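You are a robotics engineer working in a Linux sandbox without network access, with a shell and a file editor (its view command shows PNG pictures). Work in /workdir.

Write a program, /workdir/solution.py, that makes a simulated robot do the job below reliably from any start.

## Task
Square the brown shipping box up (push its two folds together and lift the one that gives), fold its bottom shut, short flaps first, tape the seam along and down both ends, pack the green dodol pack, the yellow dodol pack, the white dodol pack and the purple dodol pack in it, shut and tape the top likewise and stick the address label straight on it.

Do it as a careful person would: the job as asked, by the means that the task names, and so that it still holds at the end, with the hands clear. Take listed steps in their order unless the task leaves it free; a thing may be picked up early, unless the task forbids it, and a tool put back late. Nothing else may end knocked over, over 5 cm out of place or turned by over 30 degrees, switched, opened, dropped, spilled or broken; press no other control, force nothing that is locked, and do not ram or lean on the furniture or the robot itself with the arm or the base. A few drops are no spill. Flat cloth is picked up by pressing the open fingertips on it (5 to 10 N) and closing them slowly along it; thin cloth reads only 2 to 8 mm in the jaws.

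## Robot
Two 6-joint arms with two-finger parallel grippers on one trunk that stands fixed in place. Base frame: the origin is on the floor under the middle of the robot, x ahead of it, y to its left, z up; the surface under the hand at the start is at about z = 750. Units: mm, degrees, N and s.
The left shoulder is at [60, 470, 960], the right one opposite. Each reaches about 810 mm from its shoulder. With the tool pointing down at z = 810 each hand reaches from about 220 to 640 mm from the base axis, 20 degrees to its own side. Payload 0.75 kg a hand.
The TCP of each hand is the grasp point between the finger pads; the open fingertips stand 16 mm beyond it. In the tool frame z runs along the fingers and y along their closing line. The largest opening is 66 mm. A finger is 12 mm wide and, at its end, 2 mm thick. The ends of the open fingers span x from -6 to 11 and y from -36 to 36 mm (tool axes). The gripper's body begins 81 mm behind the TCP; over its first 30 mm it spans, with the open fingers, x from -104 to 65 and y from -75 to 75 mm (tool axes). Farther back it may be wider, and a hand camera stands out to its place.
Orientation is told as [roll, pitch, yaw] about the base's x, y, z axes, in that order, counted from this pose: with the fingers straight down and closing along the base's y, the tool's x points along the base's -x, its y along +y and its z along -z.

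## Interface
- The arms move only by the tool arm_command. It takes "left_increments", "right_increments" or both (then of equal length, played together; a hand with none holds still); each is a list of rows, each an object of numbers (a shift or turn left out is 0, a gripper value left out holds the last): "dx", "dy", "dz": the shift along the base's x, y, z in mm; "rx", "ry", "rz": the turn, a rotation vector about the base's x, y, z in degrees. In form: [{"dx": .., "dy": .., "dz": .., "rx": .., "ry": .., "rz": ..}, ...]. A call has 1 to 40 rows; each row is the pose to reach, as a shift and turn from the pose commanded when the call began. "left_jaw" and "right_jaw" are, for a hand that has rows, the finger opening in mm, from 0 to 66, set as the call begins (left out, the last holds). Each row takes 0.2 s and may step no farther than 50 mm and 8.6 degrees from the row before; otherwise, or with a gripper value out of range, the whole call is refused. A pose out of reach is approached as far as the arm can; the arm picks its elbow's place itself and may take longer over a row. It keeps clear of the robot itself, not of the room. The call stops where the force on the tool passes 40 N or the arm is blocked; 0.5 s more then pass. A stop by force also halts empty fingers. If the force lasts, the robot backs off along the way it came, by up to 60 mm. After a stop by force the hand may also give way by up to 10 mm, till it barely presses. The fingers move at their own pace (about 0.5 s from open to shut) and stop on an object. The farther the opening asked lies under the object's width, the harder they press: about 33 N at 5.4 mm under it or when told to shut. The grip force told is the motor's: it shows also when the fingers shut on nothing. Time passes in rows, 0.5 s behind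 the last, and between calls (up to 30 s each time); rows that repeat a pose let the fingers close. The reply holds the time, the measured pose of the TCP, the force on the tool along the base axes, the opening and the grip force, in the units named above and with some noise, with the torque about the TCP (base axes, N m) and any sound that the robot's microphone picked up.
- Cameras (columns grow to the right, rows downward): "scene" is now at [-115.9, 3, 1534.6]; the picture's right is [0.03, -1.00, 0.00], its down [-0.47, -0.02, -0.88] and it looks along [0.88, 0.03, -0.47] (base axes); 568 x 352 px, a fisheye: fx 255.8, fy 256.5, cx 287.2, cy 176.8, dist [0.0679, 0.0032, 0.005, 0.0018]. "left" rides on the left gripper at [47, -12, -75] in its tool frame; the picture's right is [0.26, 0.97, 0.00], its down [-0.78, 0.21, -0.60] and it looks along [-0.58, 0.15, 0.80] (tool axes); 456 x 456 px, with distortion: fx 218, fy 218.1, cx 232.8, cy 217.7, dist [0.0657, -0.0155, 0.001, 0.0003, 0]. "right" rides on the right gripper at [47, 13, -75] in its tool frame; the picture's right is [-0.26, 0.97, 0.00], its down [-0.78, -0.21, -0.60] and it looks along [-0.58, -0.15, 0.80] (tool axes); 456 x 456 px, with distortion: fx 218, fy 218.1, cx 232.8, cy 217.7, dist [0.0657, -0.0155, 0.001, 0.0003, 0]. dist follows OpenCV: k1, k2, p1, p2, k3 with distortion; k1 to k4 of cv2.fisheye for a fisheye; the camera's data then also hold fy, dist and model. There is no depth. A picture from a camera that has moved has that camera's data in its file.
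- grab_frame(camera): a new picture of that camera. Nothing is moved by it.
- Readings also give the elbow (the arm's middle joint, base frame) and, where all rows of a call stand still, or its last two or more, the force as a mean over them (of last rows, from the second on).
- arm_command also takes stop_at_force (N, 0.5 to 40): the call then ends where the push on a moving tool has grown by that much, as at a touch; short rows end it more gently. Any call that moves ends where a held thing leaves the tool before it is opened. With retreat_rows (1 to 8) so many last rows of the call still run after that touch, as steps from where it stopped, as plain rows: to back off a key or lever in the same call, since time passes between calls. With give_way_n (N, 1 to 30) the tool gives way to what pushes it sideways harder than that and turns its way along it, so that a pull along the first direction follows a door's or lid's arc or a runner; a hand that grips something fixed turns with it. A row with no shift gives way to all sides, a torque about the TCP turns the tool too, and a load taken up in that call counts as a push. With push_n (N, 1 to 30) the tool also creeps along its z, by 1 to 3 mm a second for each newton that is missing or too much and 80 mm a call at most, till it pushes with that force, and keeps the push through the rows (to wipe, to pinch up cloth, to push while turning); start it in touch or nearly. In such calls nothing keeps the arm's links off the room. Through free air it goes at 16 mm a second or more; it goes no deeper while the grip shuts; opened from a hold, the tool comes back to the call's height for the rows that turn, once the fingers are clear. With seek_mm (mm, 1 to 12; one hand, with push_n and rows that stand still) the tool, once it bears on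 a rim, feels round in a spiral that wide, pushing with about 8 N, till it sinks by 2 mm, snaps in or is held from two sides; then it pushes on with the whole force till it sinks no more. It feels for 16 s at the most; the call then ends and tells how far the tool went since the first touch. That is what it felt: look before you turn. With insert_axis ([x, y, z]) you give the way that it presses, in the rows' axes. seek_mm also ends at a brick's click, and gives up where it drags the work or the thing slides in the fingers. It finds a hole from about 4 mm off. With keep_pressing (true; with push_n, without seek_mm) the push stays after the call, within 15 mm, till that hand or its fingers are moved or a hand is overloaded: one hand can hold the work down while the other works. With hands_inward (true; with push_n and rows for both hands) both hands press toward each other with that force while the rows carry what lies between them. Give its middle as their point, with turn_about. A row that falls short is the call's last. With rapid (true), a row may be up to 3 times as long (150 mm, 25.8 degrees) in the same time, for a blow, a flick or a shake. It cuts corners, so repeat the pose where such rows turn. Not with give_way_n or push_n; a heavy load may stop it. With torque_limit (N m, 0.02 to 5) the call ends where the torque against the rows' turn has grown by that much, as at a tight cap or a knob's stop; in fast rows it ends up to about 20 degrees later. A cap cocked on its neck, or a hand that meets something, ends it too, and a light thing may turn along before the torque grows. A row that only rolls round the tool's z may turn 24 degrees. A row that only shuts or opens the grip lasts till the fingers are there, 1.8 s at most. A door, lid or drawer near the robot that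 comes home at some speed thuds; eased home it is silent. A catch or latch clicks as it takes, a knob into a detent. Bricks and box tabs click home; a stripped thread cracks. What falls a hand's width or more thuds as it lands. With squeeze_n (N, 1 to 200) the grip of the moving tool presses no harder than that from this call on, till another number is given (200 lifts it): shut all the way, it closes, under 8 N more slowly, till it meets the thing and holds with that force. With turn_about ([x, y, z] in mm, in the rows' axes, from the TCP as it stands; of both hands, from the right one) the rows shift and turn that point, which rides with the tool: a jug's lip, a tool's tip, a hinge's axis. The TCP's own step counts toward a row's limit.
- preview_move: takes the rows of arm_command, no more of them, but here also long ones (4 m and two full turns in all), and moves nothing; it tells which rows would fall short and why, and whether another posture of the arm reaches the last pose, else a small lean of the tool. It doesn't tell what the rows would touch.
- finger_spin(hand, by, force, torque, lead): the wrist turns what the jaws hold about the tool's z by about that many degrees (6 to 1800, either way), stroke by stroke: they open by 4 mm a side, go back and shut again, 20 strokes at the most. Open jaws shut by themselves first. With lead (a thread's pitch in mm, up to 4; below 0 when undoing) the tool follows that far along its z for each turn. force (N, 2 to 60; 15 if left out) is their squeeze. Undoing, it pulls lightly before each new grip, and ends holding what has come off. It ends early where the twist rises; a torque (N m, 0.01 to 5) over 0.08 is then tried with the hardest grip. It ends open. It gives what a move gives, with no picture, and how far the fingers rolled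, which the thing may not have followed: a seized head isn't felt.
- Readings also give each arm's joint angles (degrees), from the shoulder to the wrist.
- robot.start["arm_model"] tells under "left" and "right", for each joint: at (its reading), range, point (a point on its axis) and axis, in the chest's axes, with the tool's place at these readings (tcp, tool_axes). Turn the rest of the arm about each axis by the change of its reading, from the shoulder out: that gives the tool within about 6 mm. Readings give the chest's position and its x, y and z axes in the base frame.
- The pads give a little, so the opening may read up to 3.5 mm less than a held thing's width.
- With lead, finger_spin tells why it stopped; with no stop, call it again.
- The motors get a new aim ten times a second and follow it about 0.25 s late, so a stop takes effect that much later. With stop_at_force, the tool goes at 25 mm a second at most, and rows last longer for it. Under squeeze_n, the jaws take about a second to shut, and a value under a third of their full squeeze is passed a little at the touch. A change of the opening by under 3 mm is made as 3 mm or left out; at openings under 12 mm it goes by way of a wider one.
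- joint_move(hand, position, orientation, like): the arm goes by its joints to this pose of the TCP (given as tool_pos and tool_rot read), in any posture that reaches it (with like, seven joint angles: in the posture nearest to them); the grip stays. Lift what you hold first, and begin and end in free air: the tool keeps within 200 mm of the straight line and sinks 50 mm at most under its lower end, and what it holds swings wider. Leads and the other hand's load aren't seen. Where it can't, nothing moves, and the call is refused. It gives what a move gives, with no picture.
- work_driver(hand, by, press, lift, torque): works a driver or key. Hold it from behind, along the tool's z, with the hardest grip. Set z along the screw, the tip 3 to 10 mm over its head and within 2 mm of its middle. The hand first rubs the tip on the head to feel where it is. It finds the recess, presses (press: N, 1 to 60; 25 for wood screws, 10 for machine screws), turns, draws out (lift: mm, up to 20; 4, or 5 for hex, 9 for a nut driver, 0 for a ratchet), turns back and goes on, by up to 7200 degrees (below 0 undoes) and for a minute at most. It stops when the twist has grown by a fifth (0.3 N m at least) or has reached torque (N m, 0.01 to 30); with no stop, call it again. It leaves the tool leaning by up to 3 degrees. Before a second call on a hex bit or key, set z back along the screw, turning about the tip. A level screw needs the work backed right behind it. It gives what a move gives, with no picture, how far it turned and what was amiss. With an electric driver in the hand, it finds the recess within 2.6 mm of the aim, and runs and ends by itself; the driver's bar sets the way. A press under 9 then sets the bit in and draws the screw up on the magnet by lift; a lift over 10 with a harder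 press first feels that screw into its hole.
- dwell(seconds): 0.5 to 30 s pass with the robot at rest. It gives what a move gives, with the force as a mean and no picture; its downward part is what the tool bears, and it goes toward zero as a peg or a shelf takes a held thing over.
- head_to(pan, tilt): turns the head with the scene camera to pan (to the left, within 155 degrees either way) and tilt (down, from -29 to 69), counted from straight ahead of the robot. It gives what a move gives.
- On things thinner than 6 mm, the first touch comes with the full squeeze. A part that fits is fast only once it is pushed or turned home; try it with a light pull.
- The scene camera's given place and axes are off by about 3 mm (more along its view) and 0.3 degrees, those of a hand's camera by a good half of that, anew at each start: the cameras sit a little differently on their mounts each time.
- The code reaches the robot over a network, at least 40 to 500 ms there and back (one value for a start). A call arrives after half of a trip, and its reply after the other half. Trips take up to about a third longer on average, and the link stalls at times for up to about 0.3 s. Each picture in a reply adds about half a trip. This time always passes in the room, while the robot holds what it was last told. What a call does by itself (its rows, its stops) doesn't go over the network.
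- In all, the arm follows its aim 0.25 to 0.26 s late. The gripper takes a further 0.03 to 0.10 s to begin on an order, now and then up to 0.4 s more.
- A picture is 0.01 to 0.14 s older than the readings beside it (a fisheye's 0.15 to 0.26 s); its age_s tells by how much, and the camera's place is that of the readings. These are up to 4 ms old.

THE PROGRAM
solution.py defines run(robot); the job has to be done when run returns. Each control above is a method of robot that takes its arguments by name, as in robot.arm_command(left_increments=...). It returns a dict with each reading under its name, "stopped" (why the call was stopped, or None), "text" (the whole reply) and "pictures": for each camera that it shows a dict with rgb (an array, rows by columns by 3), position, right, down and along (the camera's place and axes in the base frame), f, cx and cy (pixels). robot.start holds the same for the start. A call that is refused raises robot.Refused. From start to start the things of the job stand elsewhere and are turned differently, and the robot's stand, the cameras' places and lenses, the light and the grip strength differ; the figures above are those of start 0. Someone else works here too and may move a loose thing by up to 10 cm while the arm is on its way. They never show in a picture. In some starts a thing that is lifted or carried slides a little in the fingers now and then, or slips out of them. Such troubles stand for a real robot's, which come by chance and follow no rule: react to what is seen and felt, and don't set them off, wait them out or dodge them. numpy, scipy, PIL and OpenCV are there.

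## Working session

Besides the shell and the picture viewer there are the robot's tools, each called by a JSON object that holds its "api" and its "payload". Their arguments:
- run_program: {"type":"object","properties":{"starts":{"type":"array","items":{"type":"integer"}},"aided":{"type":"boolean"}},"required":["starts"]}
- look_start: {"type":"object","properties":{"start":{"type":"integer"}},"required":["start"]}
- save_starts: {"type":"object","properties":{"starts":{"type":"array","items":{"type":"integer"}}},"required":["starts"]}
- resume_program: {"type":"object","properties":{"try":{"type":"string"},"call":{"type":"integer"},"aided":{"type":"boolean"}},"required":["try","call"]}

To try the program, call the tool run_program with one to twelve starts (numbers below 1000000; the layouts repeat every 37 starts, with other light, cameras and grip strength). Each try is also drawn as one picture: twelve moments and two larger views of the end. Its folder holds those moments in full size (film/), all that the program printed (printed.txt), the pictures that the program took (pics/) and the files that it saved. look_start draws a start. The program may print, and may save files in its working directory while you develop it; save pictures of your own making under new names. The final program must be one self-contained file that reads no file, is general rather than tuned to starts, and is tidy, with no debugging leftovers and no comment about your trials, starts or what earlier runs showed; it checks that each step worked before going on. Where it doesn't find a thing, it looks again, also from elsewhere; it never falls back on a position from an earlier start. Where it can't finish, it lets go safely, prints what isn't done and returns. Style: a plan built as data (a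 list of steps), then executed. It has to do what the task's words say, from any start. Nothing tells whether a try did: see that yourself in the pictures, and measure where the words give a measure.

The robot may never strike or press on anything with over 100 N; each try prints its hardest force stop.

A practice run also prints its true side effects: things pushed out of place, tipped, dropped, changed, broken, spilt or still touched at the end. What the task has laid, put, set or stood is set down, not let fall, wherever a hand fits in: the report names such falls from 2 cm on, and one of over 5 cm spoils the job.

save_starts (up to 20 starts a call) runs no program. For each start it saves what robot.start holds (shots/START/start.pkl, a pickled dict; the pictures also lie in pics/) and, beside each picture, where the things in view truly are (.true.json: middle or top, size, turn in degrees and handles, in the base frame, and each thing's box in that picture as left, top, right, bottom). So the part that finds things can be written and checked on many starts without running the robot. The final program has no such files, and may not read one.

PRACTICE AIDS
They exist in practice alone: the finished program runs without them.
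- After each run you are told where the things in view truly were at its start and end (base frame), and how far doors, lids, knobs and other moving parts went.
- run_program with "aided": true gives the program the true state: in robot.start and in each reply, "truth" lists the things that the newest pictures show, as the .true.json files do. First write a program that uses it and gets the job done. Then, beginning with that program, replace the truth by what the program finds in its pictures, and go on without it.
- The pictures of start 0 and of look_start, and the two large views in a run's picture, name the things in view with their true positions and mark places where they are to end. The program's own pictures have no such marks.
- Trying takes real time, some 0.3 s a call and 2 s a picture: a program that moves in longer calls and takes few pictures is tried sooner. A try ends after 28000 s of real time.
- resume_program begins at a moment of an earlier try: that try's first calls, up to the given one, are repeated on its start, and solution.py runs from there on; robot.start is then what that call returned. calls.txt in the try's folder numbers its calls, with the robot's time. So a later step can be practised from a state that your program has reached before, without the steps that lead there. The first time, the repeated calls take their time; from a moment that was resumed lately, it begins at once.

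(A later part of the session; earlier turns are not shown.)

```bash
cd /workdir && cat prog/30_arms.py prog/40_view.py
```

```text
# ---------------------------------------------------------------- moving soft arms accurately

SAG = vec(1.0, 0.19, 0.10, 0.7, 0.4, 1.5)
FRICTION = vec(0.19, 0.62, 0.25, 0.24, 0.33, 0.30)
FRICTION_PER_LOAD = vec(0, 0.07, 0.11, 0, 0, 0)
ROW_KEYS = ("dx", "dy", "dz", "rx", "ry", "rz")
REST = vec(-10, -15, 85, 0, 95, 0)
NO_LOAD = (0.0, np.zeros(3))
WIDE_OPEN = 66.0


def joint_torques(hand, q, load, push, tip):
    """What each joint bears (N m) with a held `load` (kg, middle) while the tool's point `tip` pushes."""
    T, elbow, wrist = forward(hand, q)
    s, shoulder = -SIDE[hand], SHOULDER[hand]
    pitch, forearm = rot(UP, s * q[0])[:, 1], unit(wrist - elbow)
    axes = np.array([s * UP, pitch, pitch, s * forearm, rot(forearm, s * q[3]) @ pitch, s * T[:3, 2]])
    origins = np.array([shoulder, shoulder, elbow, wrist, wrist, wrist])
    torques, weight = np.zeros(6), -9.81 * UP
    for force, at, joints in ((0.8 * weight, shoulder + 0.75 * (elbow - shoulder), 2),
                              (0.75 * weight, elbow + 0.55 * (wrist - elbow), 3),
                              (0.9 * weight, apply(T, (-8, 0, -120)), 6),
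                              (load[0] * weight, apply(T, load[1]), 6), (-push, apply(T, tip), 6)):
        torques[:joints] += (axes[:joints] * np.cross((at - origins[:joints]) / 1000, force)).sum(1)
    return torques


class Arm:
    """One arm: its calibration, what it holds, what it was last told and the joint angles it truly has."""

    def __init__(self, hand, reply):
        self.hand = hand
        self.offsets, self.mount = np.zeros(6), np.eye(4)
        self.load, self.held = NO_LOAD, None
        self.push, self.tip = np.zeros(3), TIP
        self.heading, self.bias = np.zeros(6), np.zeros((2, 6))
        self.read(reply)
        self.told, self.aim_q = self.read_T, self.q

    def read(self, reply):
        R = Rotation.from_euler("xyz", reply[self.hand + "_tool_rot"], degrees=True).as_matrix()
        self.read_T = pose(R @ TOOL_DOWN, reply[self.hand + "_tool_pos"])
        joints = np.delete(np.array(reply[self.hand + "_joint angles"], float), 2)
        solved = nearest_posture(self.hand, self.read_T, joints)
        self.read_q = solved if solved is not None and np.abs(solved - joints).max() < 1.5 else joints
        self.opening = reply[self.hand + "_gripper_width"]

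    @property
    def q(self):
        return self.read_q + self.offsets

    @property
    def T(self):
        return forward(self.hand, self.q)[0]

    @property
    def aim(self):
        return forward(self.hand, self.aim_q)[0]

    def solids(self, q=None):
        T, elbow, wrist = forward(self.hand, self.q if q is None else q)
        return hand_solids(self.opening).at(T) + link(elbow, wrist, 32) + link(SHOULDER[self.hand], elbow, 36)

    def points(self):
        """Points of the hand and of what it holds, in the tool's frame."""
        return np.r_[hand_points(self.opening), self.held.points() if self.held else np.zeros((0, 3))]

    def order(self, q, push):
        """The pose to tell the robot so that the joints come to rest at q, sag and friction allowed for."""
        self.heading = np.clip(self.heading + 2.5 * (q - self.aim_q), -1, 1)
        self.aim_q, self.push = q, push
        torques = joint_torques(self.hand, q, self.load, push, self.tip)
        told = q - self.offsets - SAG * torques + self.heading * (FRICTION + FRICTION_PER_LOAD * np.abs(torques))
        told += (self.bias[0] * (1 - self.heading) + self.bias[1] * (1 + self.heading)) / 2
        return forward(self.hand, np.clip(told, JOINT_LOW - (0, 0, 3, 0, 0, 0) + 0.5, JOINT_HIGH - 0.5))[0]


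def least_clearance(hand, course, points, obstacles, needed=-math.inf):
    """How near the points of a hand, and its forearm, come to the obstacles; gives up once below `needed`."""
    least = math.inf
    for q in course:
        T, elbow, wrist = forward(hand, q)
        least = min(least, obstacles.clearance(apply(T, points)),
                    obstacles.clearance(np.linspace(elbow, wrist, 12), 90) - 32)
        if least < needed:
            break
    return least


def joint_line(hand, a, b):
    """Closely spaced joint angles from one posture to another."""
    turn = np.abs(b - a)
    steps = max(turn @ vec(11, 10, 8, 3.5, 3.5, 1.5) / 45, turn[3:].sum() / 9, 1)
    return list(np.linspace(a, b, math.ceil(steps) + 1)[1:])


def ways_out(hand, q, points, obstacles, margin):
    """Straight moves from a posture into free air that come no nearer to anything; the shortest first."""
    T, nearest = forward(hand, q)[0], least_clearance(hand, [q], points, obstacles)
    found = [[]] if nearest >= margin else []
    home = unit((SHOULDER[hand] - T[:3, 3]) * (1, 1, 0))
    for back, up, homeward in ((0, 50, 0), (50, 0, 0), (0, 0, 60), (40, 60, 0), (0, 120, 0), (110, 0, 0), (0, 100, 70),
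                               (0, 200, 0), (0, 180, 140)):
        course = follow(hand, along([T, shifted(backed(T, back), UP * up + home * homeward)], 15), q)
        if (course and least_clearance(hand, course[-1:], points, obstacles) >= margin
                and least_clearance(hand, course, points, obstacles) >= min(nearest, margin) - 2):
            found.append(course)
    return found


def free_course(hand, start, goal, points, obstacles, margin):
    """Joint angles that lead from one posture to another clear of the obstacles, or None."""
    outs, ins = (ways_out(hand, q, points, obstacles, margin) for q in (start, goal))
    pairs = sorted(itertools.product(range(len(outs)), range(len(ins))), key=sum)
    rng = np.random.default_rng(0)
    tries = [(i, j, None) for i, j in pairs[:12]] + [(i, j, REST) for i, j in pairs[:6]]
    tries += [(i, j, None) for i, j in pairs[12:]]
    tries += [(*pairs[rng.integers(len(pairs))], (start + goal) / 2 + rng.normal((-10, -15, 0, 0, 0, 0), 25))
              for _ in range(150 if pairs else 0)]
    for i, j, via in tries:
        if via is not None and joint_margin(via) < 3:
            continue
        stops = [([start] + outs[i])[-1]] + ([] if via is None else [via]) + [([goal] + ins[j])[-1]]
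        middle = [q for a, b in zip(stops, stops[1:]) for q in joint_line(hand, a, b)]
        if least_clearance(hand, middle[1::2] + middle[::2], points, obstacles, margin - 1) >= margin - 1:
            return outs[i] + middle + ([goal] + ins[j])[-2::-1]
    return None


class Body:
    """Both arms, moved in true coordinates."""

    def __init__(self, robot):
        self.robot, self.reply = robot, robot.start
        self.arms = {hand: Arm(hand, robot.start) for hand in SIDE}
        self.sounds = []

    def __getitem__(self, hand):
        return self.arms[hand]

    def call(self, name, **arguments):
        try:
            self.reply = getattr(self.robot, name)(**arguments)
        except self.robot.Refused as refusal:
            raise Failed(f"the robot refused a move: {refusal}") from None
        for arm in self.arms.values():
            arm.read(self.reply)
        self.sounds += [line for line in self.reply["text"].split("\n") if "heard" in line]
        return self.reply["stopped"]

    def wait(self, seconds):
        self.call("dwell", seconds=seconds)

    def send(self, told, jaws=None, **options):
        """Plays told poses. After a stop the arms take their place as their aim, and the move counts as failed."""
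        rows = spaced({h: self[h].told for h in told}, told, 48, 8.3)
        for k in range(0, len(next(iter(rows.values()))), 40):
            arguments = dict(options, **{h + "_jaw": float(opening) for h, opening in (jaws or {}).items()})
            for hand, places in rows.items():
                A, poses = self[hand].told, [T for T, _ in places[k:k + 40]]
                arguments[hand + "_increments"] = [
                    dict(zip(ROW_KEYS, map(float, np.r_[B[:3, 3] - A[:3, 3], rotvec(B[:3, :3] @ A[:3, :3].T)])))
                    for B in poses]
                self[hand].told = poses[-1]
            stopped = self.call("arm_command", **arguments)
            if stopped:
                for hand in rows:
                    self.swing(hand, self[hand].q)
                raise Failed(f"a move was stopped: {stopped}")

    def go(self, paths, jaws=None, step=36.0, turn=7.0, hold=0, **options):
        """Moves one or both hands along straight lines through the given places."""
        rows = spaced({h: (self[h].aim, self[h].push) for h in paths}, paths, step, turn)
        rows = {h: places + places[-1:] * hold for h, places in rows.items()}
        solved = {h: follow(h, [T for T, _ in places], self[h].aim_q, 1) for h, places in rows.items()}
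        for hand, course in solved.items():
            if course is None:
                raise Failed(f"the {hand} hand cannot follow a path to {rows[hand][-1][0][:3, 3].round()}")
        self.send({h: [self[h].order(q, push) for q, (_, push) in zip(solved[h], rows[h])] for h in rows},
                  jaws, **options)

    def move(self, hand, *places, jaw=None, **options):
        self.go({hand: list(places)}, None if jaw is None else {hand: jaw}, **options)

    def grip(self, hand, opening, squeeze=200):
        self.send({hand: [self[hand].told] * 2}, {hand: opening}, squeeze_n=squeeze)
        return self[hand].opening

    def swing(self, hand, q):
        """Goes by the joints; this also makes the told pose known exactly."""
        arm = self[hand]
        arm.aim_q = arm.q
        arm.told = arm.order(q, np.zeros(3))
        angles = Rotation.from_matrix(arm.told[:3, :3] @ TOOL_DOWN).as_euler("xyz", degrees=True)
        return self.call("joint_move", hand=hand, position=arm.told[:3, 3].tolist(), orientation=angles.tolist(),
                         like=np.insert(q, 2, 0).tolist())

    def travel(self, hand, goal, obstacles):
        """Takes a hand through free air to a posture."""
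        arm, other = self[hand], self[OTHER[hand]]
        obstacles = obstacles + ROOM + other.solids().grown(8) + (other.held.at(other.T) if other.held else NOTHING)
        for margin in (25, 12):
            course = free_course(hand, arm.aim_q, goal, arm.points(), obstacles, margin)
            if course:
                break
        else:
            raise Failed(f"no free way for the {hand} hand to {forward(hand, goal)[0][:3, 3].round()}")
        # Rows cannot lead through a straight wrist, so that part goes by the joints, a few steps at a time.
        straight = [min(abs(a[4]), abs(b[4])) < 9 or a[4] * b[4] < 0 for a, b in zip([arm.aim_q] + course, course)]
        for by_joints, part in itertools.groupby(zip(straight, course), key=lambda pair: pair[0]):
            part = [q for _, q in part]
            if not by_joints:
                self.send({hand: [arm.order(q, np.zeros(3)) for q in part]})
            elif any(self.swing(hand, q) for q in part[::-4][::-1]):
                self.swing(hand, arm.q)
                raise Failed(f"the {hand} hand was stopped on its way")
        self.settle(hand)

    def settle(self, *hands):
        """After a move in free air: learns from what error remains, for the moves to come."""
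        for hand in hands:
            arm = self[hand]
            if gap(arm.T, arm.aim)[0] > 14 or np.abs(arm.aim_q - arm.q).max() > 25:
                self.swing(hand, arm.q)
                raise Failed(f"the {hand} hand did not get to its place")
            arm.bias += 0.5 * np.clip(arm.aim_q - arm.q, -0.5, 0.5) * [arm.heading < -0.8, arm.heading > 0.8]


# ---------------------------------------------------------------- pictures

BENCH_RGB = vec(95, 135, 168)
# Hue, its tolerance, and the ranges of saturation and brightness, once the bench's blue is made BENCH_RGB.
COLOURS = {"bench": (-127, 35, (0.2, 9), (25, 999)), "card": (60, 28, (0.1, 0.85), (35, 999)),
           "tape": (58, 18, (0.3, 9), (20, 999)), "red": (26, 18, (0.35, 9), (25, 999)),
           "green": (148, 40, (0.25, 9), (25, 999)), "yellow": (86, 17, (0.26, 9), (45, 999)),
           "purple": (-56, 35, (0.25, 9), (25, 999)), "white": (0, 999, (-9, 0.26), (135, 999)),
           "slate": (0, 999, (-9, 0.27), (-99, 128)), "black": (0, 999, (-9, 0.3), (-99, 85))}


def between(values, low, high, soft):
    return np.clip(np.minimum(values - low, high - values) / soft + 0.5, 0, 1)


def sample(image, pixels):
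    """The image's values between its pixels."""
    flat = np.clip(pixels, -9, 9999).reshape(-1, 2).astype(np.float32)
    grid = np.resize(flat, (len(flat) // 1000 + 1, 1000, 2))
    values = cv2.remap(image, grid[..., 0], grid[..., 1], cv2.INTER_LINEAR, borderMode=cv2.BORDER_REPLICATE)
    return values.reshape((-1,) + image.shape[2:])[:len(flat)].reshape(pixels.shape[:-1] + image.shape[2:])


class View:
    """A picture with the lens and the pose (camera to base) it was taken with."""

    def __init__(self, picture, gains=np.ones(3)):
        axes = np.column_stack([picture["right"], picture["down"], picture["along"]])
        self.T = pose(Rotation.from_matrix(axes).as_matrix(), picture["position"])
        self.f, self.c = vec(picture["f"], picture["fy"]), vec(picture["cx"], picture["cy"])
        self.dist, self.fisheye = np.asarray(picture["dist"], float), picture["model"] == "fisheye"
        rgb = cv2.GaussianBlur(np.asarray(picture["rgb"], np.float32), (0, 0), 0.6)
        blue = rgb[(rgb[..., 2] > 1.35 * rgb[..., 0]) & (rgb[..., 1] > 1.15 * rgb[..., 0]) & (rgb[..., 2] > 60)]
        self.gains = BENCH_RGB / np.median(blue, 0) if len(blue) > 6000 else gains
        self.rgb = rgb * self.gains.astype(np.float32)
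        # What is overexposed has no colour of its own.
        burnt = np.clip((rgb.min(-1, keepdims=True) - 215) / 30, 0, 1)
        r, g, b = np.moveaxis(self.rgb * (1 - burnt) + 255 * burnt, -1, 0)
        self.brightness = (r + g + b) / 3
        self.hue = np.degrees(np.arctan2((r + g) / 2 - b, r - g))
        self.saturation = np.hypot((r + g) / 2 - b, r - g) / (self.brightness + 15)
        self.hidden = np.zeros(r.shape, np.float32)
        self.maps = {}

    @property
    def eye(self):
        return self.T[:3, 3]

    def likeness(self, colour):
        """For each pixel, from 0 to 1: does it have this colour?"""
        if colour not in self.maps:
            hue, tolerance, saturation, brightness = COLOURS[colour]
            self.maps[colour] = (between(wrap(self.hue - hue), -tolerance, tolerance, 12)
                                 * between(self.saturation, *saturation, 0.12)
                                 * between(self.brightness, *brightness, 30))
        return self.maps[colour]

    def project(self, points):
        """Where points show; far outside the picture if they are behind the camera."""
        x, y, z = np.moveaxis(apply(inv(self.T), points), -1, 0)
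        k = self.dist
        if self.fisheye:
            r = np.hypot(x, y) + 1e-9
            t = np.arctan2(r, z)
            s = t * (1 + k[0] * t ** 2 + k[1] * t ** 4 + k[2] * t ** 6 + k[3] * t ** 8) / r
            u, v = x * s, y * s
        else:
            x, y = x / np.maximum(z, 1e-3), y / np.maximum(z, 1e-3)
            r2 = np.minimum(x * x + y * y, 3.0)
            s = 1 + k[0] * r2 + k[1] * r2 ** 2 + k[4] * r2 ** 3
            u = x * s + 2 * k[2] * x * y + k[3] * (r2 + 2 * x * x)
            v = y * s + k[2] * (r2 + 2 * y * y) + 2 * k[3] * x * y
        return np.stack([u, v], -1) * self.f + self.c

    def rays(self, pixels):
        """Unit directions, in the base frame, that these pixels look along."""
        K = np.array([[self.f[0], 0, self.c[0]], [0, self.f[1], self.c[1]], [0, 0, 1]])
        undistort = cv2.fisheye.undistortPoints if self.fisheye else cv2.undistortPoints
        xy = undistort(np.reshape(pixels, (-1, 1, 2)).astype(float), K, self.dist).reshape(-1, 2)
        d = np.c_[xy, np.ones(len(xy))] @ self.T[:3, :3].T
        return d / np.linalg.norm(d, axis=1, keepdims=True)

    def shows(self, pixels, border=3):
        """Whether these pixels are in the picture and free of the robot."""
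        size = np.array(self.hidden.shape[::-1])
        return ((pixels >= border) & (pixels < size - 1 - border)).all(-1) & (sample(self.hidden, pixels) < 0.5)

    def covered(self, solids):
        """A coarse mask of the part of the picture that these solids cover."""
        rows, columns = self.hidden.shape
        grid = np.stack(np.meshgrid(np.arange(1.5, columns, 4), np.arange(1.5, rows, 4)), -1)
        mask = np.isfinite(solids.hits(self.eye, self.rays(grid))).any(1).reshape(grid.shape[:2])
        return cv2.resize(mask.astype(np.float32), (columns, rows), interpolation=cv2.INTER_LINEAR)


def camera_pose(hand, eye, target, roll):
    """The tool pose whose camera stands at `eye` and has `target` in the part of its picture free of the fingers."""
    z = unit(target - eye)
    y = unit(cross(z, cross(unit(target - SHOULDER[hand] + 150 * UP), z) + 0.3 * cross(UP, z)))
    R = np.column_stack([cross(y, z), y, z]) @ rot(UP, roll) @ rot(X, -20)
    return pose(R, eye) @ inv(CAMERA_IN_TOOL[hand])


# ---------------------------------------------------------------- finding known shapes in pictures

def search(view, solids, middle, radius, yaws, known):
    """Level poses near `middle` in which a thing explains the picture's colours, with their scores, the best first.

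    `known` masks what other things cover.
    """
    points = solids.points(40)
    height, size = points[:, 2].mean(), np.linalg.norm(points - UP * points[:, 2].mean(), axis=1).max()
    pitch = max(2.5, size / 32, radius / 140)

    def grid(half):
        steps = np.arange(-math.ceil(half / pitch), math.ceil(half / pitch) + 1) * pitch
        return np.stack(np.meshgrid(middle[0] + steps, middle[1] + steps, BENCH_Z + height, indexing="ij"), -1)[:, :, 0]

    plane, patch = grid(radius + 1.5 * size), grid(1.5 * size)
    pixels = view.project(plane)
    free = view.shows(pixels) * (1 - sample(known, pixels))
    colours = [colour for colour in dict.fromkeys(solids.colours) if colour in COLOURS]
    maps = {c: ((sample(view.likeness(c), pixels) - 0.35) * free).astype(np.float32) for c in colours + ["bench"]}
    scores = []
    for yaw in yaws:
        depth = solids.at(level(*middle[:2], BENCH_Z, yaw)).hits(view.eye, (patch - view.eye).reshape(-1, 3))
        seen = np.where(np.isfinite(depth.min(1)), np.array(solids.colours)[depth.argmin(1)], "")
        seen = seen.reshape(patch.shape[:2])
        inside = (seen != "").astype(np.float32)
        ring = cv2.dilate(inside, np.ones((7, 7))) - inside
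        inside, ring = inside / inside.sum(), ring / ring.sum()
        scores.append(cv2.filter2D(maps["bench"], -1, 0.4 * ring - inside) + sum(
            cv2.filter2D(maps[c], -1, inside * (seen == c) - 0.6 * ring / len(colours)) for c in colours))
    score, turn = np.max(scores, 0), np.argmax(scores, 0)
    allowed = (np.linalg.norm(plane[..., :2] - middle[:2], axis=-1) <= radius) & (np.abs(plane[..., 0] - 490) < 270)
    found = []
    while allowed.any() and len(found) < 5:
        best = np.unravel_index(np.argmax(np.where(allowed, score, -9)), score.shape)
        found.append((score[best], level(*plane[best][:2], BENCH_Z, yaws[turn[best]])))
        allowed &= np.linalg.norm(plane - plane[best], axis=-1) > size
    return found


def edge_samples(solids, view):
    """Places along all edges, a few pixels apart: which solid, where on it, and the way the edge runs."""
    index, local, run = [], [], []
    for i, size in enumerate(solids.sizes):
        pitch = max(2.0, norm(solids.middles[i] - view.eye) / view.f[0] * (2.0 if view.fisheye else 6.0))
        lines = [(axis, np.insert(signs, axis, 0.0)) for axis in range(3)
                 for signs in itertools.product((-1.0, 1.0), repeat=2)]
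        if solids.rounds[i]:
            eye = (view.eye - solids.middles[i]) @ solids.axes[i]
            grazing = [atan(eye[1], eye[0]) + s * acos(size[0] / math.hypot(eye[0], eye[1])) for s in (-1, 1)]
            lines = [(2, vec(cos(a), sin(a), 0)) for a in grazing]
            a = np.linspace(0, 2 * math.pi, math.ceil(2 * math.pi * size[0] / pitch), endpoint=False)
            for end in (-1, 1):
                local.append(np.c_[np.cos(a), np.sin(a), np.full(len(a), end)])
                run.append(np.c_[-np.sin(a), np.cos(a), 0 * a])
        for axis, centre in lines:
            count = int(2 * size[axis] / pitch)
            local.append(centre + np.outer((np.arange(count) + 0.5) / max(count, 1) * 2 - 1, np.eye(3)[axis]))
            run.append(np.tile(np.eye(3)[axis], (count, 1)))
        index += [i] * (sum(map(len, local)) - len(index))
    return np.array(index), np.concatenate(local), np.einsum("nij,nj->ni", solids.axes[index], np.concatenate(run))


def outline(view, solids, others):
    """The edge samples at which the picture should change colour, their outward normals and both colours."""
    index, local, run = edge_samples(solids, view)
    points = solids.place(index, local)
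    pixels = view.project(points)
    normals = (view.project(points + run) - pixels) @ ((0, -1), (1, 0))
    normals /= np.linalg.norm(normals, axis=1, keepdims=True) + 1e-9
    keep = view.shows(pixels + 3 * normals) & view.shows(pixels - 3 * normals)
    index, local, points, pixels, normals = (a[keep] for a in (index, local, points, pixels, normals))
    if not len(index):
        return index, local, pixels, normals, index, index
    scene = solids + others
    names = np.array(scene.colours + ["other"])
    depth = scene.hits(view.eye, view.rays(pixels + normals * vec(-2.5, -0.2, 0, 0.2, 2.5)[:, None, None]))
    depth = np.c_[depth, np.full(len(depth), 1e6)].reshape(5, len(index), -1)
    first = names[depth.argmin(-1)]
    own = np.array(solids.colours)[index]
    keep = ((first[0] == first[1]) & (first[3] == first[4]) & ((first[1] == own) != (first[3] == own))
            & (depth[2].min(-1) > np.linalg.norm(points - view.eye, axis=1) - 3))
    flipped = first[3] == own
    normals[flipped] *= -1
    return tuple(a[keep] for a in (index, local, pixels, normals, own, np.where(flipped, first[1], first[3])))


def match_edges(view, pixels, normals, inner, outer, reach):
    """How far along each normal the expected change of colour lies, and how clear it is (0 where there is none)."""
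    steps = np.arange(-reach - 3, reach + 3.1, 0.5)
    lines = pixels[:, None] + normals[:, None] * steps[:, None]
    rgb = sample(view.rgb, lines)
    slope = np.linalg.norm(rgb[:, 2:] - rgb[:, :-2], axis=-1)[:, 4:-4]
    inside, outside = np.zeros(lines.shape[:2]), np.zeros(lines.shape[:2])
    for own, beyond in set(zip(inner, outer)):
        if own in COLOURS and (beyond in COLOURS or beyond == "other"):
            rows = (inner == own) & (outer == beyond)
            inside[rows] = sample(view.likeness(own), lines[rows])
            outside[rows] = 0.5 - inside[rows] / 2 if beyond == "other" else sample(view.likeness(beyond), lines[rows])
            if beyond == "bench":
                inside[rows] = np.maximum(inside[rows], 0.4 - outside[rows])
    fit = (inside[:, :-12] + inside[:, 2:-10]) * (outside[:, 10:-2] + outside[:, 12:]) / 4 * view.shows(lines[:, 6:-6])
    before, at, after = slope[:, :-2], slope[:, 1:-1], slope[:, 2:]
    clarity = fit * (at >= before) * (at > after) * at / (at + 12) * (at > 5)
    rows, best = np.arange(len(pixels)), (clarity * (1 - 0.4 * np.abs(steps[6:-6]) / reach)).argmax(1)
    peak = (before - after)[rows, best] / np.minimum((before - 2 * at + after)[rows, best], -1e-6) / 4
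    return steps[6:-6][best] + np.clip(peak, -0.25, 0.25), clarity[rows, best]


def fit_edges(views, model, guess, spread, others, reaches=(6, 3, 1.5), cameras=None):
    """Fits the numbers of `model` to the pictures; `cameras` may set the views' poses from them too.

    Gives the numbers and, for each view, how many edge samples it should show and how many of them fit.
    """
    numbers, spread = np.array(guess, float), np.array(spread, float)

    def build(numbers):
        if cameras:
            cameras(numbers)
        return model(numbers)

    for reach in reaches:
        solids, matches = build(numbers), []
        for view in views:
            index, local, pixels, normals, inner, outer = outline(view, solids, others)
            shift, clarity = match_edges(view, pixels, normals, inner, outer, reach)
            telling = np.isin(inner, list(COLOURS)) & np.isin(outer, list(COLOURS))
            matches.append((view, index, local, pixels + normals * shift[:, None], normals, clarity, telling))

        def misses(numbers):
            solids = build(numbers)
            return [((view.project(solids.place(index, local)) - target) * normals).sum(1)
                    for view, index, local, target, normals, _, _ in matches]

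        clarity = np.concatenate([match[5] for match in matches])
        miss = np.concatenate(misses(numbers))
        slopes = np.array([np.concatenate(misses(numbers + 0.05 * e)) - miss for e in np.eye(len(numbers))]).T / 0.05
        change = np.zeros(len(numbers))
        for scale in np.geomspace(reach, max(0.4, reach / 4), 6):
            weights = 4 * clarity * (clarity > 0.08) / (1 + ((miss + slopes @ change) / scale) ** 2) ** 1.5
            change = -np.linalg.solve(slopes.T * weights @ slopes + np.diag(spread ** -2.0),
                                      slopes.T @ (weights * miss) + (numbers - guess) / spread ** 2)
        numbers = numbers + change
    return numbers, np.array([(match[6].sum(), ((np.abs(miss) < 1) & (match[5] > 0.08) & match[6]).sum())
                              for match, miss in zip(matches, misses(numbers))])


def slid(T, numbers):
    """A pose turned about the upright and shifted on the bench."""
    return pose(rot(UP, numbers[2]) @ T[:3, :3], T[:3, 3] + (numbers[0], numbers[1], 0))


def locate(views, solids, middle, radius, yaws, others):
    """Where on the bench a thing shows in the first view, refined in all of them; None if it does not show."""
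    view, found = views[0], []
    known, rough = view.covered(others), []
    for score, T in search(view, solids, middle, radius, yaws, known):
        rough += search(view, solids, T[:3, 3], 25, yaw_of(T) + np.arange(-12, 13, 3), known)[:1] if score > 0.2 else []
    for score, T in rough:
        numbers, counts = fit_edges(views, lambda p: solids.at(slid(T, p)), np.zeros(3), (10, 10, 10), others + BENCH,
                                    (3, 2, 1.5) if view.fisheye else (9, 4, 2))
        expected, fitting = counts.sum(0)
        if score > 0.35 and fitting >= max(12, 0.45 * expected):
            found.append((score + fitting / expected, slid(T, numbers)))
    return max(found, key=lambda pair: pair[0])[1] if found else None
```

```bash
cd /workdir && cat prog/50_world.py prog/95_debug.py exp/s2.py dev.py dry.py
```

```text
# ---------------------------------------------------------------- what the robot knows of the bench

BENCH_MIDDLE, BENCH_RADIUS = vec(490, -150, BENCH_Z), 560.0
HEAD_POSES = ((-12, 52), (0, 45), (-25, 45))
YAWS = dict({colour: np.arange(0, 180, 15) for colour in PACK_COLOURS},
            feeder=np.arange(-60, 61, 12), gun=np.arange(-180, 180, 12))


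class World(Body):
    """The robot with its cameras, and where it last saw the things."""

    def __init__(self, robot):
        super().__init__(robot)
        start = {camera: View(picture) for camera, picture in robot.start["pictures"].items()}
        self.gains = {camera: view.gains for camera, view in start.items()}
        self.in_tool = {hand: inv(self[hand].read_T) @ start[hand].T for hand in SIDE}
        self.head_mount = np.eye(4)
        self.box, self.places, self.shapes = None, {}, dict(SHAPES)
        self.near_edge, self.left_edge = None, None

    def look(self, camera):
        view = View(self.robot.grab_frame(camera=camera)["pictures"][camera], self.gains[camera])
        self.gains[camera], view.camera, view.given = view.gains, camera, view.T
        if camera in SIDE:
            last = self[camera].read_q
            q = nearest_posture(camera, view.given @ inv(self.in_tool[camera]), last)
            view.read_q = q if q is not None and np.abs(q - last).max() < 1.5 else last
        self.place_camera(view)
        view.hidden = (view.covered(self["left"].solids() + self["right"].solids()) > 0.1).astype(np.float32)
        return view

    def place_camera(self, view):
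        if view.camera in SIDE:
            arm = self[view.camera]
            view.T = forward(arm.hand, view.read_q + arm.offsets)[0] @ self.in_tool[arm.hand] @ arm.mount
        else:
            view.T = view.given @ self.head_mount

    def things(self, *but):
        """The solids of all things that stand on the bench, but for the named ones."""
        solids = self.box.solids() if self.box and "box" not in but else NOTHING
        for name, place in self.places.items():
            if name not in but:
                solids = solids + self.shapes[name].at(place)
        return solids

    def go_to(self, hand, goal):
        self.travel(hand, goal, self.things())

    def rest(self, *hands):
        for hand in hands:
            if np.abs(self[hand].aim_q - REST).max() > 1:
                self.go_to(hand, REST)

    def viewpoint(self, hand, target, distance):
        """The nearest posture from which a hand's camera looks down on a point."""
        arm, home, found = self[hand], SHOULDER[hand] - target, []
        obstacles = self.things() + ROOM + self[OTHER[hand]].solids()
        for tilt, aside, roll in itertools.product((10, 25, 40, 55), (0, -50, 50), (0, 60, -60, 120, -120, 180)):
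            eye = target + lean(atan(home[1], home[0]) + aside, 180 - tilt) * distance
            for q in postures(hand, camera_pose(hand, eye, target, roll)):
                if joint_margin(q) > 6 and least_clearance(hand, [q], arm.points(), obstacles) > 26:
                    found.append((tilt + np.abs(q - arm.q).sum() / 8, q))
        if not found:
            raise Failed(f"the {hand} camera cannot get a view of {target.round()}")
        return min(found, key=lambda pair: pair[0])[1]

    def seek(self, name, shape, last, yaws, views):
        """Finds a thing in the given pictures; failing that, with the arms out of the way; then from a hand."""
        near = BENCH_MIDDLE if last is None else last[:3, 3]
        hand = "right" if near[1] < -60 else "left"
        for attempt in range(3):
            if attempt == 1:
                self.rest(*(h for h in SIDE if not self[h].push.any()))
                views = [self.look("scene")]
            elif attempt == 2 and not self[hand].push.any():
                self.go_to(hand, self.viewpoint(hand, near, 380))
                views = [self.look(hand)]
            for middle, radius in ((near, 130), (BENCH_MIDDLE, BENCH_RADIUS))[last is None:2 if attempt or last is None else 1]:
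                place = locate(views, shape, middle, radius, yaws, self.things(name))
                if place is not None:
                    return place
        raise Failed(f"cannot find the {name}")

    def find(self, name, *views):
        self.places[name] = self.seek(name, self.shapes[name], self.places.get(name), YAWS[name],
                                      views or [self.look("scene")])
        return self.places[name]

    def find_box(self, *views):
        """Finds the box in the stance and shape that it is taken to have, turned about as it was."""
        last = self.box.place
        yaws = (-90 if last is None else yaw_of(last)) + np.arange(-45, 46, 9)
        self.box.place = self.seek("box", self.box.shape(), last, yaws, views or [self.look("scene")])
        return self.box.place

    def find_bench_edges(self, view):
        xs, ys = np.arange(180.0, 700, 2), np.arange(-500.0, 600, 2)
        plane = np.stack(np.meshgrid(xs, ys, BENCH_Z, indexing="ij"), -1)[:, :, 0]
        blue = sample(view.likeness("bench"), view.project(plane)) > 0.5
        if blue.mean() < 0.1:
            raise Failed("cannot see the bench")
        self.near_edge, self.left_edge = xs[blue.mean(1) > 0.25].min(), ys[blue.mean(0) > 0.2].max()


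def survey(world):
    """Takes the arms out of the way and finds all things."""
    world.call("head_to", pan=HEAD_POSES[0][0], tilt=HEAD_POSES[0][1])
    for hand in SIDE:
        world.swing(hand, world[hand].q)
        world.travel(hand, REST, block("unknown", (220, -900, 700), (800, 600, 840)))
    view = world.look("scene")
    box = Box("lying", None, square=2.0)
    world.box = box.but(place=world.seek("box", box.shape(), None, np.arange(-135, -44, 9), [view]))
    for name in ("feeder", "gun", "green", "purple", "yellow", "white"):
        world.find(name, view)


def calibration_postures(world, hand, count):
    """Postures as unlike each other as can be from which a hand's camera sees the flat box."""
    rng, found, target = np.random.default_rng(1), [], world.box.place[:3, 3]
    obstacles, points = world.things() + ROOM, hand_points(WIDE_OPEN)
    for _ in range(1500):
        eye = rng.uniform((200, -120, 950), (600, 420, 1200)) * (1, SIDE[hand], 1)
        if 290 < norm(eye - target) < 600 and unit(eye - target)[2] > 0.5:
            found += [q for q in postures(hand, camera_pose(hand, eye, target, rng.uniform(-180, 180)))[:1]
                      if joint_margin(q) > 8 and q[4] > 20 and abs(q[3]) < 110
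                      and least_clearance(hand, [q], points, obstacles) > 55]
    chosen = found[:1]
    while 0 < len(chosen) < count:
        chosen.append(max(found, key=lambda q: min(norm((q - c) * (2, 2, 2, 1, 1.5, 0.5)) for c in chosen)))
    return sorted(chosen, key=lambda q: q[5])


def fit_calibration(world, views):
    """Fits the joints' offsets, the cameras' mounts and the flat box's place to its outline in all pictures."""
    shape, place = world.box.shape(), world.box.place

    def cameras(numbers):
        world.head_mount = small_move(numbers[3:9])
        for arm, own in zip(world.arms.values(), (numbers[9:21], numbers[21:])):
            arm.aim_q = arm.aim_q + own[:6] - arm.offsets
            arm.offsets, arm.mount = own[:6], small_move(own[6:])
        for view in views:
            world.place_camera(view)

    spread = np.r_[10, 10, 2, 0.3, 0.3, 0.3, 3, 3, 6, [1, 1, 1, 1.5, 1.5, 1.5, 0.17, 0.17, 0.17, 1.7, 1.7, 3.5] * 2]
    numbers, counts = fit_edges(views, lambda p: shape.at(slid(place, p)), np.zeros(33), spread,
                                world.things("box") + BENCH, (40, 20, 10, 5, 2.5, 1.5), cameras)
    world.box.place = slid(place, numbers)
    return counts[:, 1] / np.maximum(counts[:, 0], 1)


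def calibrate(world):
    """Measures how far the arms and cameras truly lie from their readings."""
    world.rest(*SIDE)
    views = [world.look("scene")]
    world.find_box(*views)
    for hand in SIDE:
        for q in calibration_postures(world, hand, 8):
            world.go_to(hand, q)
            views.append(world.look(hand))
        world.rest(hand)
    views.append(world.look("scene"))
    fits = fit_calibration(world, views)
    if np.sort(fits)[2] < 0.5 or min(fits[0], fits[-1]) < 0.6:
        raise Failed("the pictures of the flat box do not agree")
    for name in list(world.places):
        world.find(name, views[-1])
    world.find_bench_edges(views[-1])




# ---------------------------------------------------------------- development only
import pickle, sys, time, traceback, os
np.set_printoptions(precision=1, suppress=True, linewidth=200)
TRUTH, RECORD, OFFLINE = {}, [], False


class Recorder:
    def __init__(self, robot):
        self.robot, self.Refused, self.start = robot, robot.Refused, robot.start
        self.note("start", {}, robot.start)

    def note(self, name, arguments, reply):
        TRUTH.update({x["name"].replace("brown shipping box", "box"): dict(x, call=len(RECORD)) for x in reply.get("truth", [])})
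        if OFFLINE: RECORD.append(None); return
        r = dict(reply)
        r["pictures"] = {c: dict(p, rgb=cv2.imencode(".png", np.asarray(p["rgb"]))[1]) for c, p in reply.get("pictures", {}).items()}
        RECORD.append(None)
        with open("record.pkl", "ab") as f: pickle.dump((name, {k: v for k, v in arguments.items() if "increments" not in k}, r), f)

    def __getattr__(self, name):
        def call(**arguments):
            try: reply = getattr(self.robot, name)(**arguments)
            except self.Refused as e:
                self.note(name, arguments, {"refused": str(e)}); raise
            self.note(name, arguments, reply)
            return reply
        return call


def true_place(name):
    x = TRUTH.get({"gun": "red tape gun", "feeder": "address label"}.get(name, name + " dodol pack"))
    if x is None: return None
    if name == "feeder": return level(*x["centre"][:2], 825, x["yaw"] + 90) @ inv(LABEL_ON_FEEDER)
    return level(*x["centre"][:2], x["foot_top_z"][0], x["yaw"])


def true_box():
    """pose of the box's own frame, its square angle and flaps, from the newest truth"""
    parts = {k: x for k, x in TRUTH.items() if k == "box" or k.startswith("box ") and "now" in x}
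    if not parts: return None
    newest = max(x["call"] for x in parts.values())
    square = parts["box left wall"]["now"] if "box left wall" in parts else 2
    walls = [(x["call"], 180 - x["now"] if "back" in k else x["now"]) for k, x in parts.items() if "wall" in k]
    if walls: square = max(walls)[1]
    flaps = np.zeros((2, 4)); M = box_solids(square, flaps).middles; P, Q = [], []
    for w, n in enumerate(("front", "right", "back", "left")):
        x = parts.get("box %s wall" % n if w else "box")
        if x and x["call"] == newest: P.append(M[w]); Q.append(x["centre"])
        for e, s in ((BOTTOM, -1), (TOP, 1)):
            x = parts.get("box %s %s flap" % (n, ("bottom", "top")[e]))
            if x: flaps[e, w] = x["now"]
            if x and x["call"] == newest: P.append(M[w] + UP * s * HALF_HEIGHT[w]); Q.append(x["pivot"])
    if len(P) < 3: return None
    P, Q = np.array(P), np.array(Q, float)
    R = Rotation.align_vectors(Q - Q.mean(0), P - P.mean(0))[0].as_matrix()
    return pose(R, Q.mean(0) - R @ P.mean(0)), square, flaps


def place_error(A, B, period=360):
    return "-" if B is None else "%.1f %.1f %.1f" % (*(A[:2, 3] - B[:2, 3]), wrap(yaw_of(A) - yaw_of(B), period))


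def box_report(world):
    t = true_box()
    if t is None or world.box is None: return ""
    B = world.box; T = t[0] @ inv(B.frame)
    end = BOTTOM if B.stance != "upright" else TOP
    return "box %s %.0f %.0f %.0f err %s z %.1f tilt %.0f sq %.0f/%.0f flaps %s/%s" % (B.stance[0], *B.place[:2, 3], yaw_of(B.place), place_error(B.place, T, 180), T[2, 3] - 750, acos(T[2, 2]), B.square, t[1], B.flaps[end].round().astype(int), t[2][end].round().astype(int))


def save_state(world, index):
    if OFFLINE: return
    state = {k: v for k, v in vars(world).items() if k not in ("robot", "reply")}
    with open("state%02d.pkl" % index, "wb") as f: Pickler(f).dump((len(RECORD), state, dict(TRUTH)))


class Pickler(pickle.Pickler):
    def persistent_id(self, x):
        if isinstance(x, type) and x.__name__ in ("Arm", "Box", "Solids", "View"): return x.__name__


class Unpickler(pickle.Unpickler):
    def persistent_load(self, name): return globals()[name]


def load_state(world, path):
    with open(path, "rb") as f: calls, state, truth = Unpickler(f).load()
    vars(world).update(state); TRUTH.update({k: dict(x, call=-1) for k, x in truth.items()})
    return calls


def run(robot):
    world = World(Recorder(robot))
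    try:
        survey(world); save_state(world, 1)
        print(box_report(world), *[n + " " + place_error(T, true_place(n), 180) for n, T in world.places.items()], sep=" | ")
        t = time.process_time()
        try: calibrate(world)
        except Failed as e: print(e)
        print("cpu %.0f" % (time.process_time() - t), world["left"].offsets, world["right"].offsets, world.near_edge, world.left_edge); save_state(world, 2)
        print(box_report(world), *[n + " " + place_error(T, true_place(n), 180) for n, T in world.places.items()], sep=" | ")
        for h, n in (("left", "green"), ("left", "yellow"), ("left", "white"), ("left", "purple"), ("left", "feeder"), ("right", "gun")):
            world.go_to(h, world.viewpoint(h, world.places[n][:3, 3] + UP * 40, 220))
            v = world.look(h)
            T = locate([v], world.shapes[n], world.places[n][:3, 3], 130, YAWS[n], world.things(n))
            print(n, None if T is None else place_error(T, true_place(n), 180), end=" | ")
    except Exception: traceback.print_exc(file=sys.stdout)
    print("t", world.reply["time_s"])
import pickle, json, os, sys, glob, time
for _f in sorted(glob.glob('/workdir/prog/[0-8]*.py')): exec(compile(open(_f).read(), _f, 'exec'))
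np.set_printoptions(precision=1, suppress=True, linewidth=200)
def things(s):
    d={}
    for f in glob.glob(f'/workdir/shots/{s%37}/pics/*.true.json'):
        for x in json.load(open(f))['things']: d[x['name'].replace("brown shipping box","box")]=x
    return d
def load_png(f):
    j=json.load(open(f[:-4]+'.json')); j['rgb']=cv2.imread(f)[:,:,::-1].copy(); return View(j)
FLAT=np.column_stack([X,UP,-Y])
def flat_from_truth(t):
    """level pose of the middle of the flat box; x points from fold A to fold C"""
    yaw=t['box inside']['yaw']; R=rot(UP,yaw); P=[]
    S=box_solids(2,np.zeros((2,4)))
    for w,n in enumerate(('front','right','back','left')):
        for i,k in ((w,'box %s wall'%n if w else 'box'),(4+w,'box %s bottom flap'%n),(8+w,'box %s top flap'%n)):
            if k in t: m=S.middles[i]; P.append(np.array(t[k]['centre'])-R@vec(-m[0],m[2],0))
    return level(*np.mean(P,0)[:2],750,yaw)
GUNS={0:(547,-539,17),2:(459,-599,10),6:(530,-559,-2),9:(546,-585,18),19:(512,-501,-8),28:(488,-488,12),32:(459,-448,10),36:(519,-615,11),26:(459,-498,10)}
def layout(s):
    t=things(s); out={'flat':flat_from_truth(t)}
    for c in PACK_COLOURS:
        x=t.get(c+' dodol pack')
        if x: out[c]=level(*x['centre'][:2],750,x['yaw'])
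    x=t.get('address label')
    if x: out['feeder']=level(*x['centre'][:2],825,x['yaw']+90)@inv(LABEL_ON_FEEDER)
    if s%37 in GUNS: g=GUNS[s%37]; out['gun']=level(g[0],g[1],750,g[2])
    return out
def rest_view(s): return load_png(sorted(glob.glob(f'/workdir/runs/058_start{s}/pics/*scene.png'))[-1])
RESTS=(0,2,6,9,14,16,19,20,23,28,32,36)
def ids(v,S):
    h,w=v.rgb.shape[:2]; px=np.stack(np.meshgrid(np.arange(w),np.arange(h)),-1).reshape(-1,2)
    c=v.project(S.points(60)); keep=((px>c.min(0)-3)&(px<c.max(0)+3)).all(1)
    out=np.full(len(px),-1)
    if keep.any():
        d=S.hits(v.T[:3,3],v.rays(px[keep])); out[keep]=np.where(np.isfinite(d.min(1)),d.argmin(1),-1)
    return out.reshape(h,w)
def draw(v,S,others=NOTHING,s=3,im=None,col=(0,255,0)):
    if im is None: im=cv2.resize(np.clip(v.rgb/v.gains,0,255).astype(np.uint8)[:,:,::-1],None,fx=s,fy=s,interpolation=cv2.INTER_CUBIC)
    for p in outline(v,S,others)[2]: cv2.circle(im,tuple(np.round((p+0.5)*s-0.5).astype(int).tolist()),1 if s>2 else 0,col,-1)
    return im
FLATBOX=box_solids(2,np.zeros((2,4))).at(pose(np.column_stack([-X,UP,Y]),(0,0,0)))
FLATBOX=FLATBOX.at(pose(None,(0,0,6.3)))
def tile(ims,cols,f='/workdir/v/a.png'):
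    H=max(i.shape[0] for i in ims);W=max(i.shape[1] for i in ims)
    ims=[cv2.copyMakeBorder(i,0,H-i.shape[0],0,W-i.shape[1],0) for i in ims]
    while len(ims)%cols: ims.append(np.zeros_like(ims[0]))
    cv2.imwrite(f,np.vstack([np.hstack(ims[i:i+cols]) for i in range(0,len(ims),cols)]))
def pack_solids(c): return SHAPES.get(c,SHAPES['white'])
exec(compile(open('/workdir/prog/95_debug.py').read(),'95_debug.py','exec'))
#!/usr/bin/env python3
# dry.py START [solution.py]: runs the program on a purely kinematic robot with frozen pictures and truth
import sys,pickle,os,runpy,json,glob,time,numpy as np
S=runpy.run_path(os.path.abspath(sys.argv[2] if len(sys.argv)>2 else '/workdir/solution.py'))
globals().update({k:v for k,v in S.items() if not k.startswith('__')})
r=pickle.load(open('/workdir/shots/%s/start.pkl'%sys.argv[1],'rb'))
r['truth']=[x for f in glob.glob('/workdir/shots/%s/pics/*.true.json'%sys.argv[1]) for x in json.load(open(f))['things']]
class Fake:
    class Refused(Exception): pass
    def __init__(s):
        s.state=dict(r,stopped=None,text=''); s.start=dict(s.state); s.calls=0
        A={h:Arm(h,r) for h in SIDE}
        s.T={h:A[h].read_T for h in SIDE}; s.q={h:A[h].read_q for h in SIDE}
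    def out(s,dt):
        s.state['time_s']+=dt; s.calls+=1
        for h in SIDE:
            s.state[h+'_tool_pos']=list(s.T[h][:3,3]); s.state[h+'_tool_rot']=list(Rotation.from_matrix(s.T[h][:3,:3]@TOOL_DOWN).as_euler('xyz',degrees=True)); s.state[h+'_joint angles']=list(np.insert(s.q[h],2,0))
        return dict(s.state)
    def arm_command(s,**a):
        n=0
        for h in SIDE:
            A=s.T[h]
            for row in a.get(h+'_increments',[]):
                s.T[h]=pose(from_rotvec([row[k] for k in('rx','ry','rz')])@A[:3,:3],A[:3,3]+[row[k] for k in('dx','dy','dz')])
                s.q[h]=nearest_posture(h,s.T[h],s.q[h]); n=len(a[h+'_increments'])
            if h+'_jaw' in a: s.state[h+'_gripper_width']=a[h+'_jaw']
        return s.out(0.7+0.2*n)
    def joint_move(s,hand,position,orientation,like):
        s.T[hand]=pose(Rotation.from_euler('xyz',orientation,degrees=True).as_matrix()@TOOL_DOWN,position); s.q[hand]=nearest_posture(hand,s.T[hand],np.delete(like,2)); return s.out(2)
    def head_to(s,**a): return s.out(1)
    def dwell(s,seconds): return s.out(seconds)
    def grab_frame(s,camera): return dict(r)
os.makedirs('/tmp/dry',exist_ok=True); os.chdir('/tmp/dry')
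g=S['run'].__globals__
g['DRY']=True
g['Body'].settle=lambda *a,**k:None
f=Fake(); t=time.time(); S['run'](f); print('dry ok, t %.0f calls %d cpu %.1f'%(f.state['time_s'],f.calls,time.time()-t))
```

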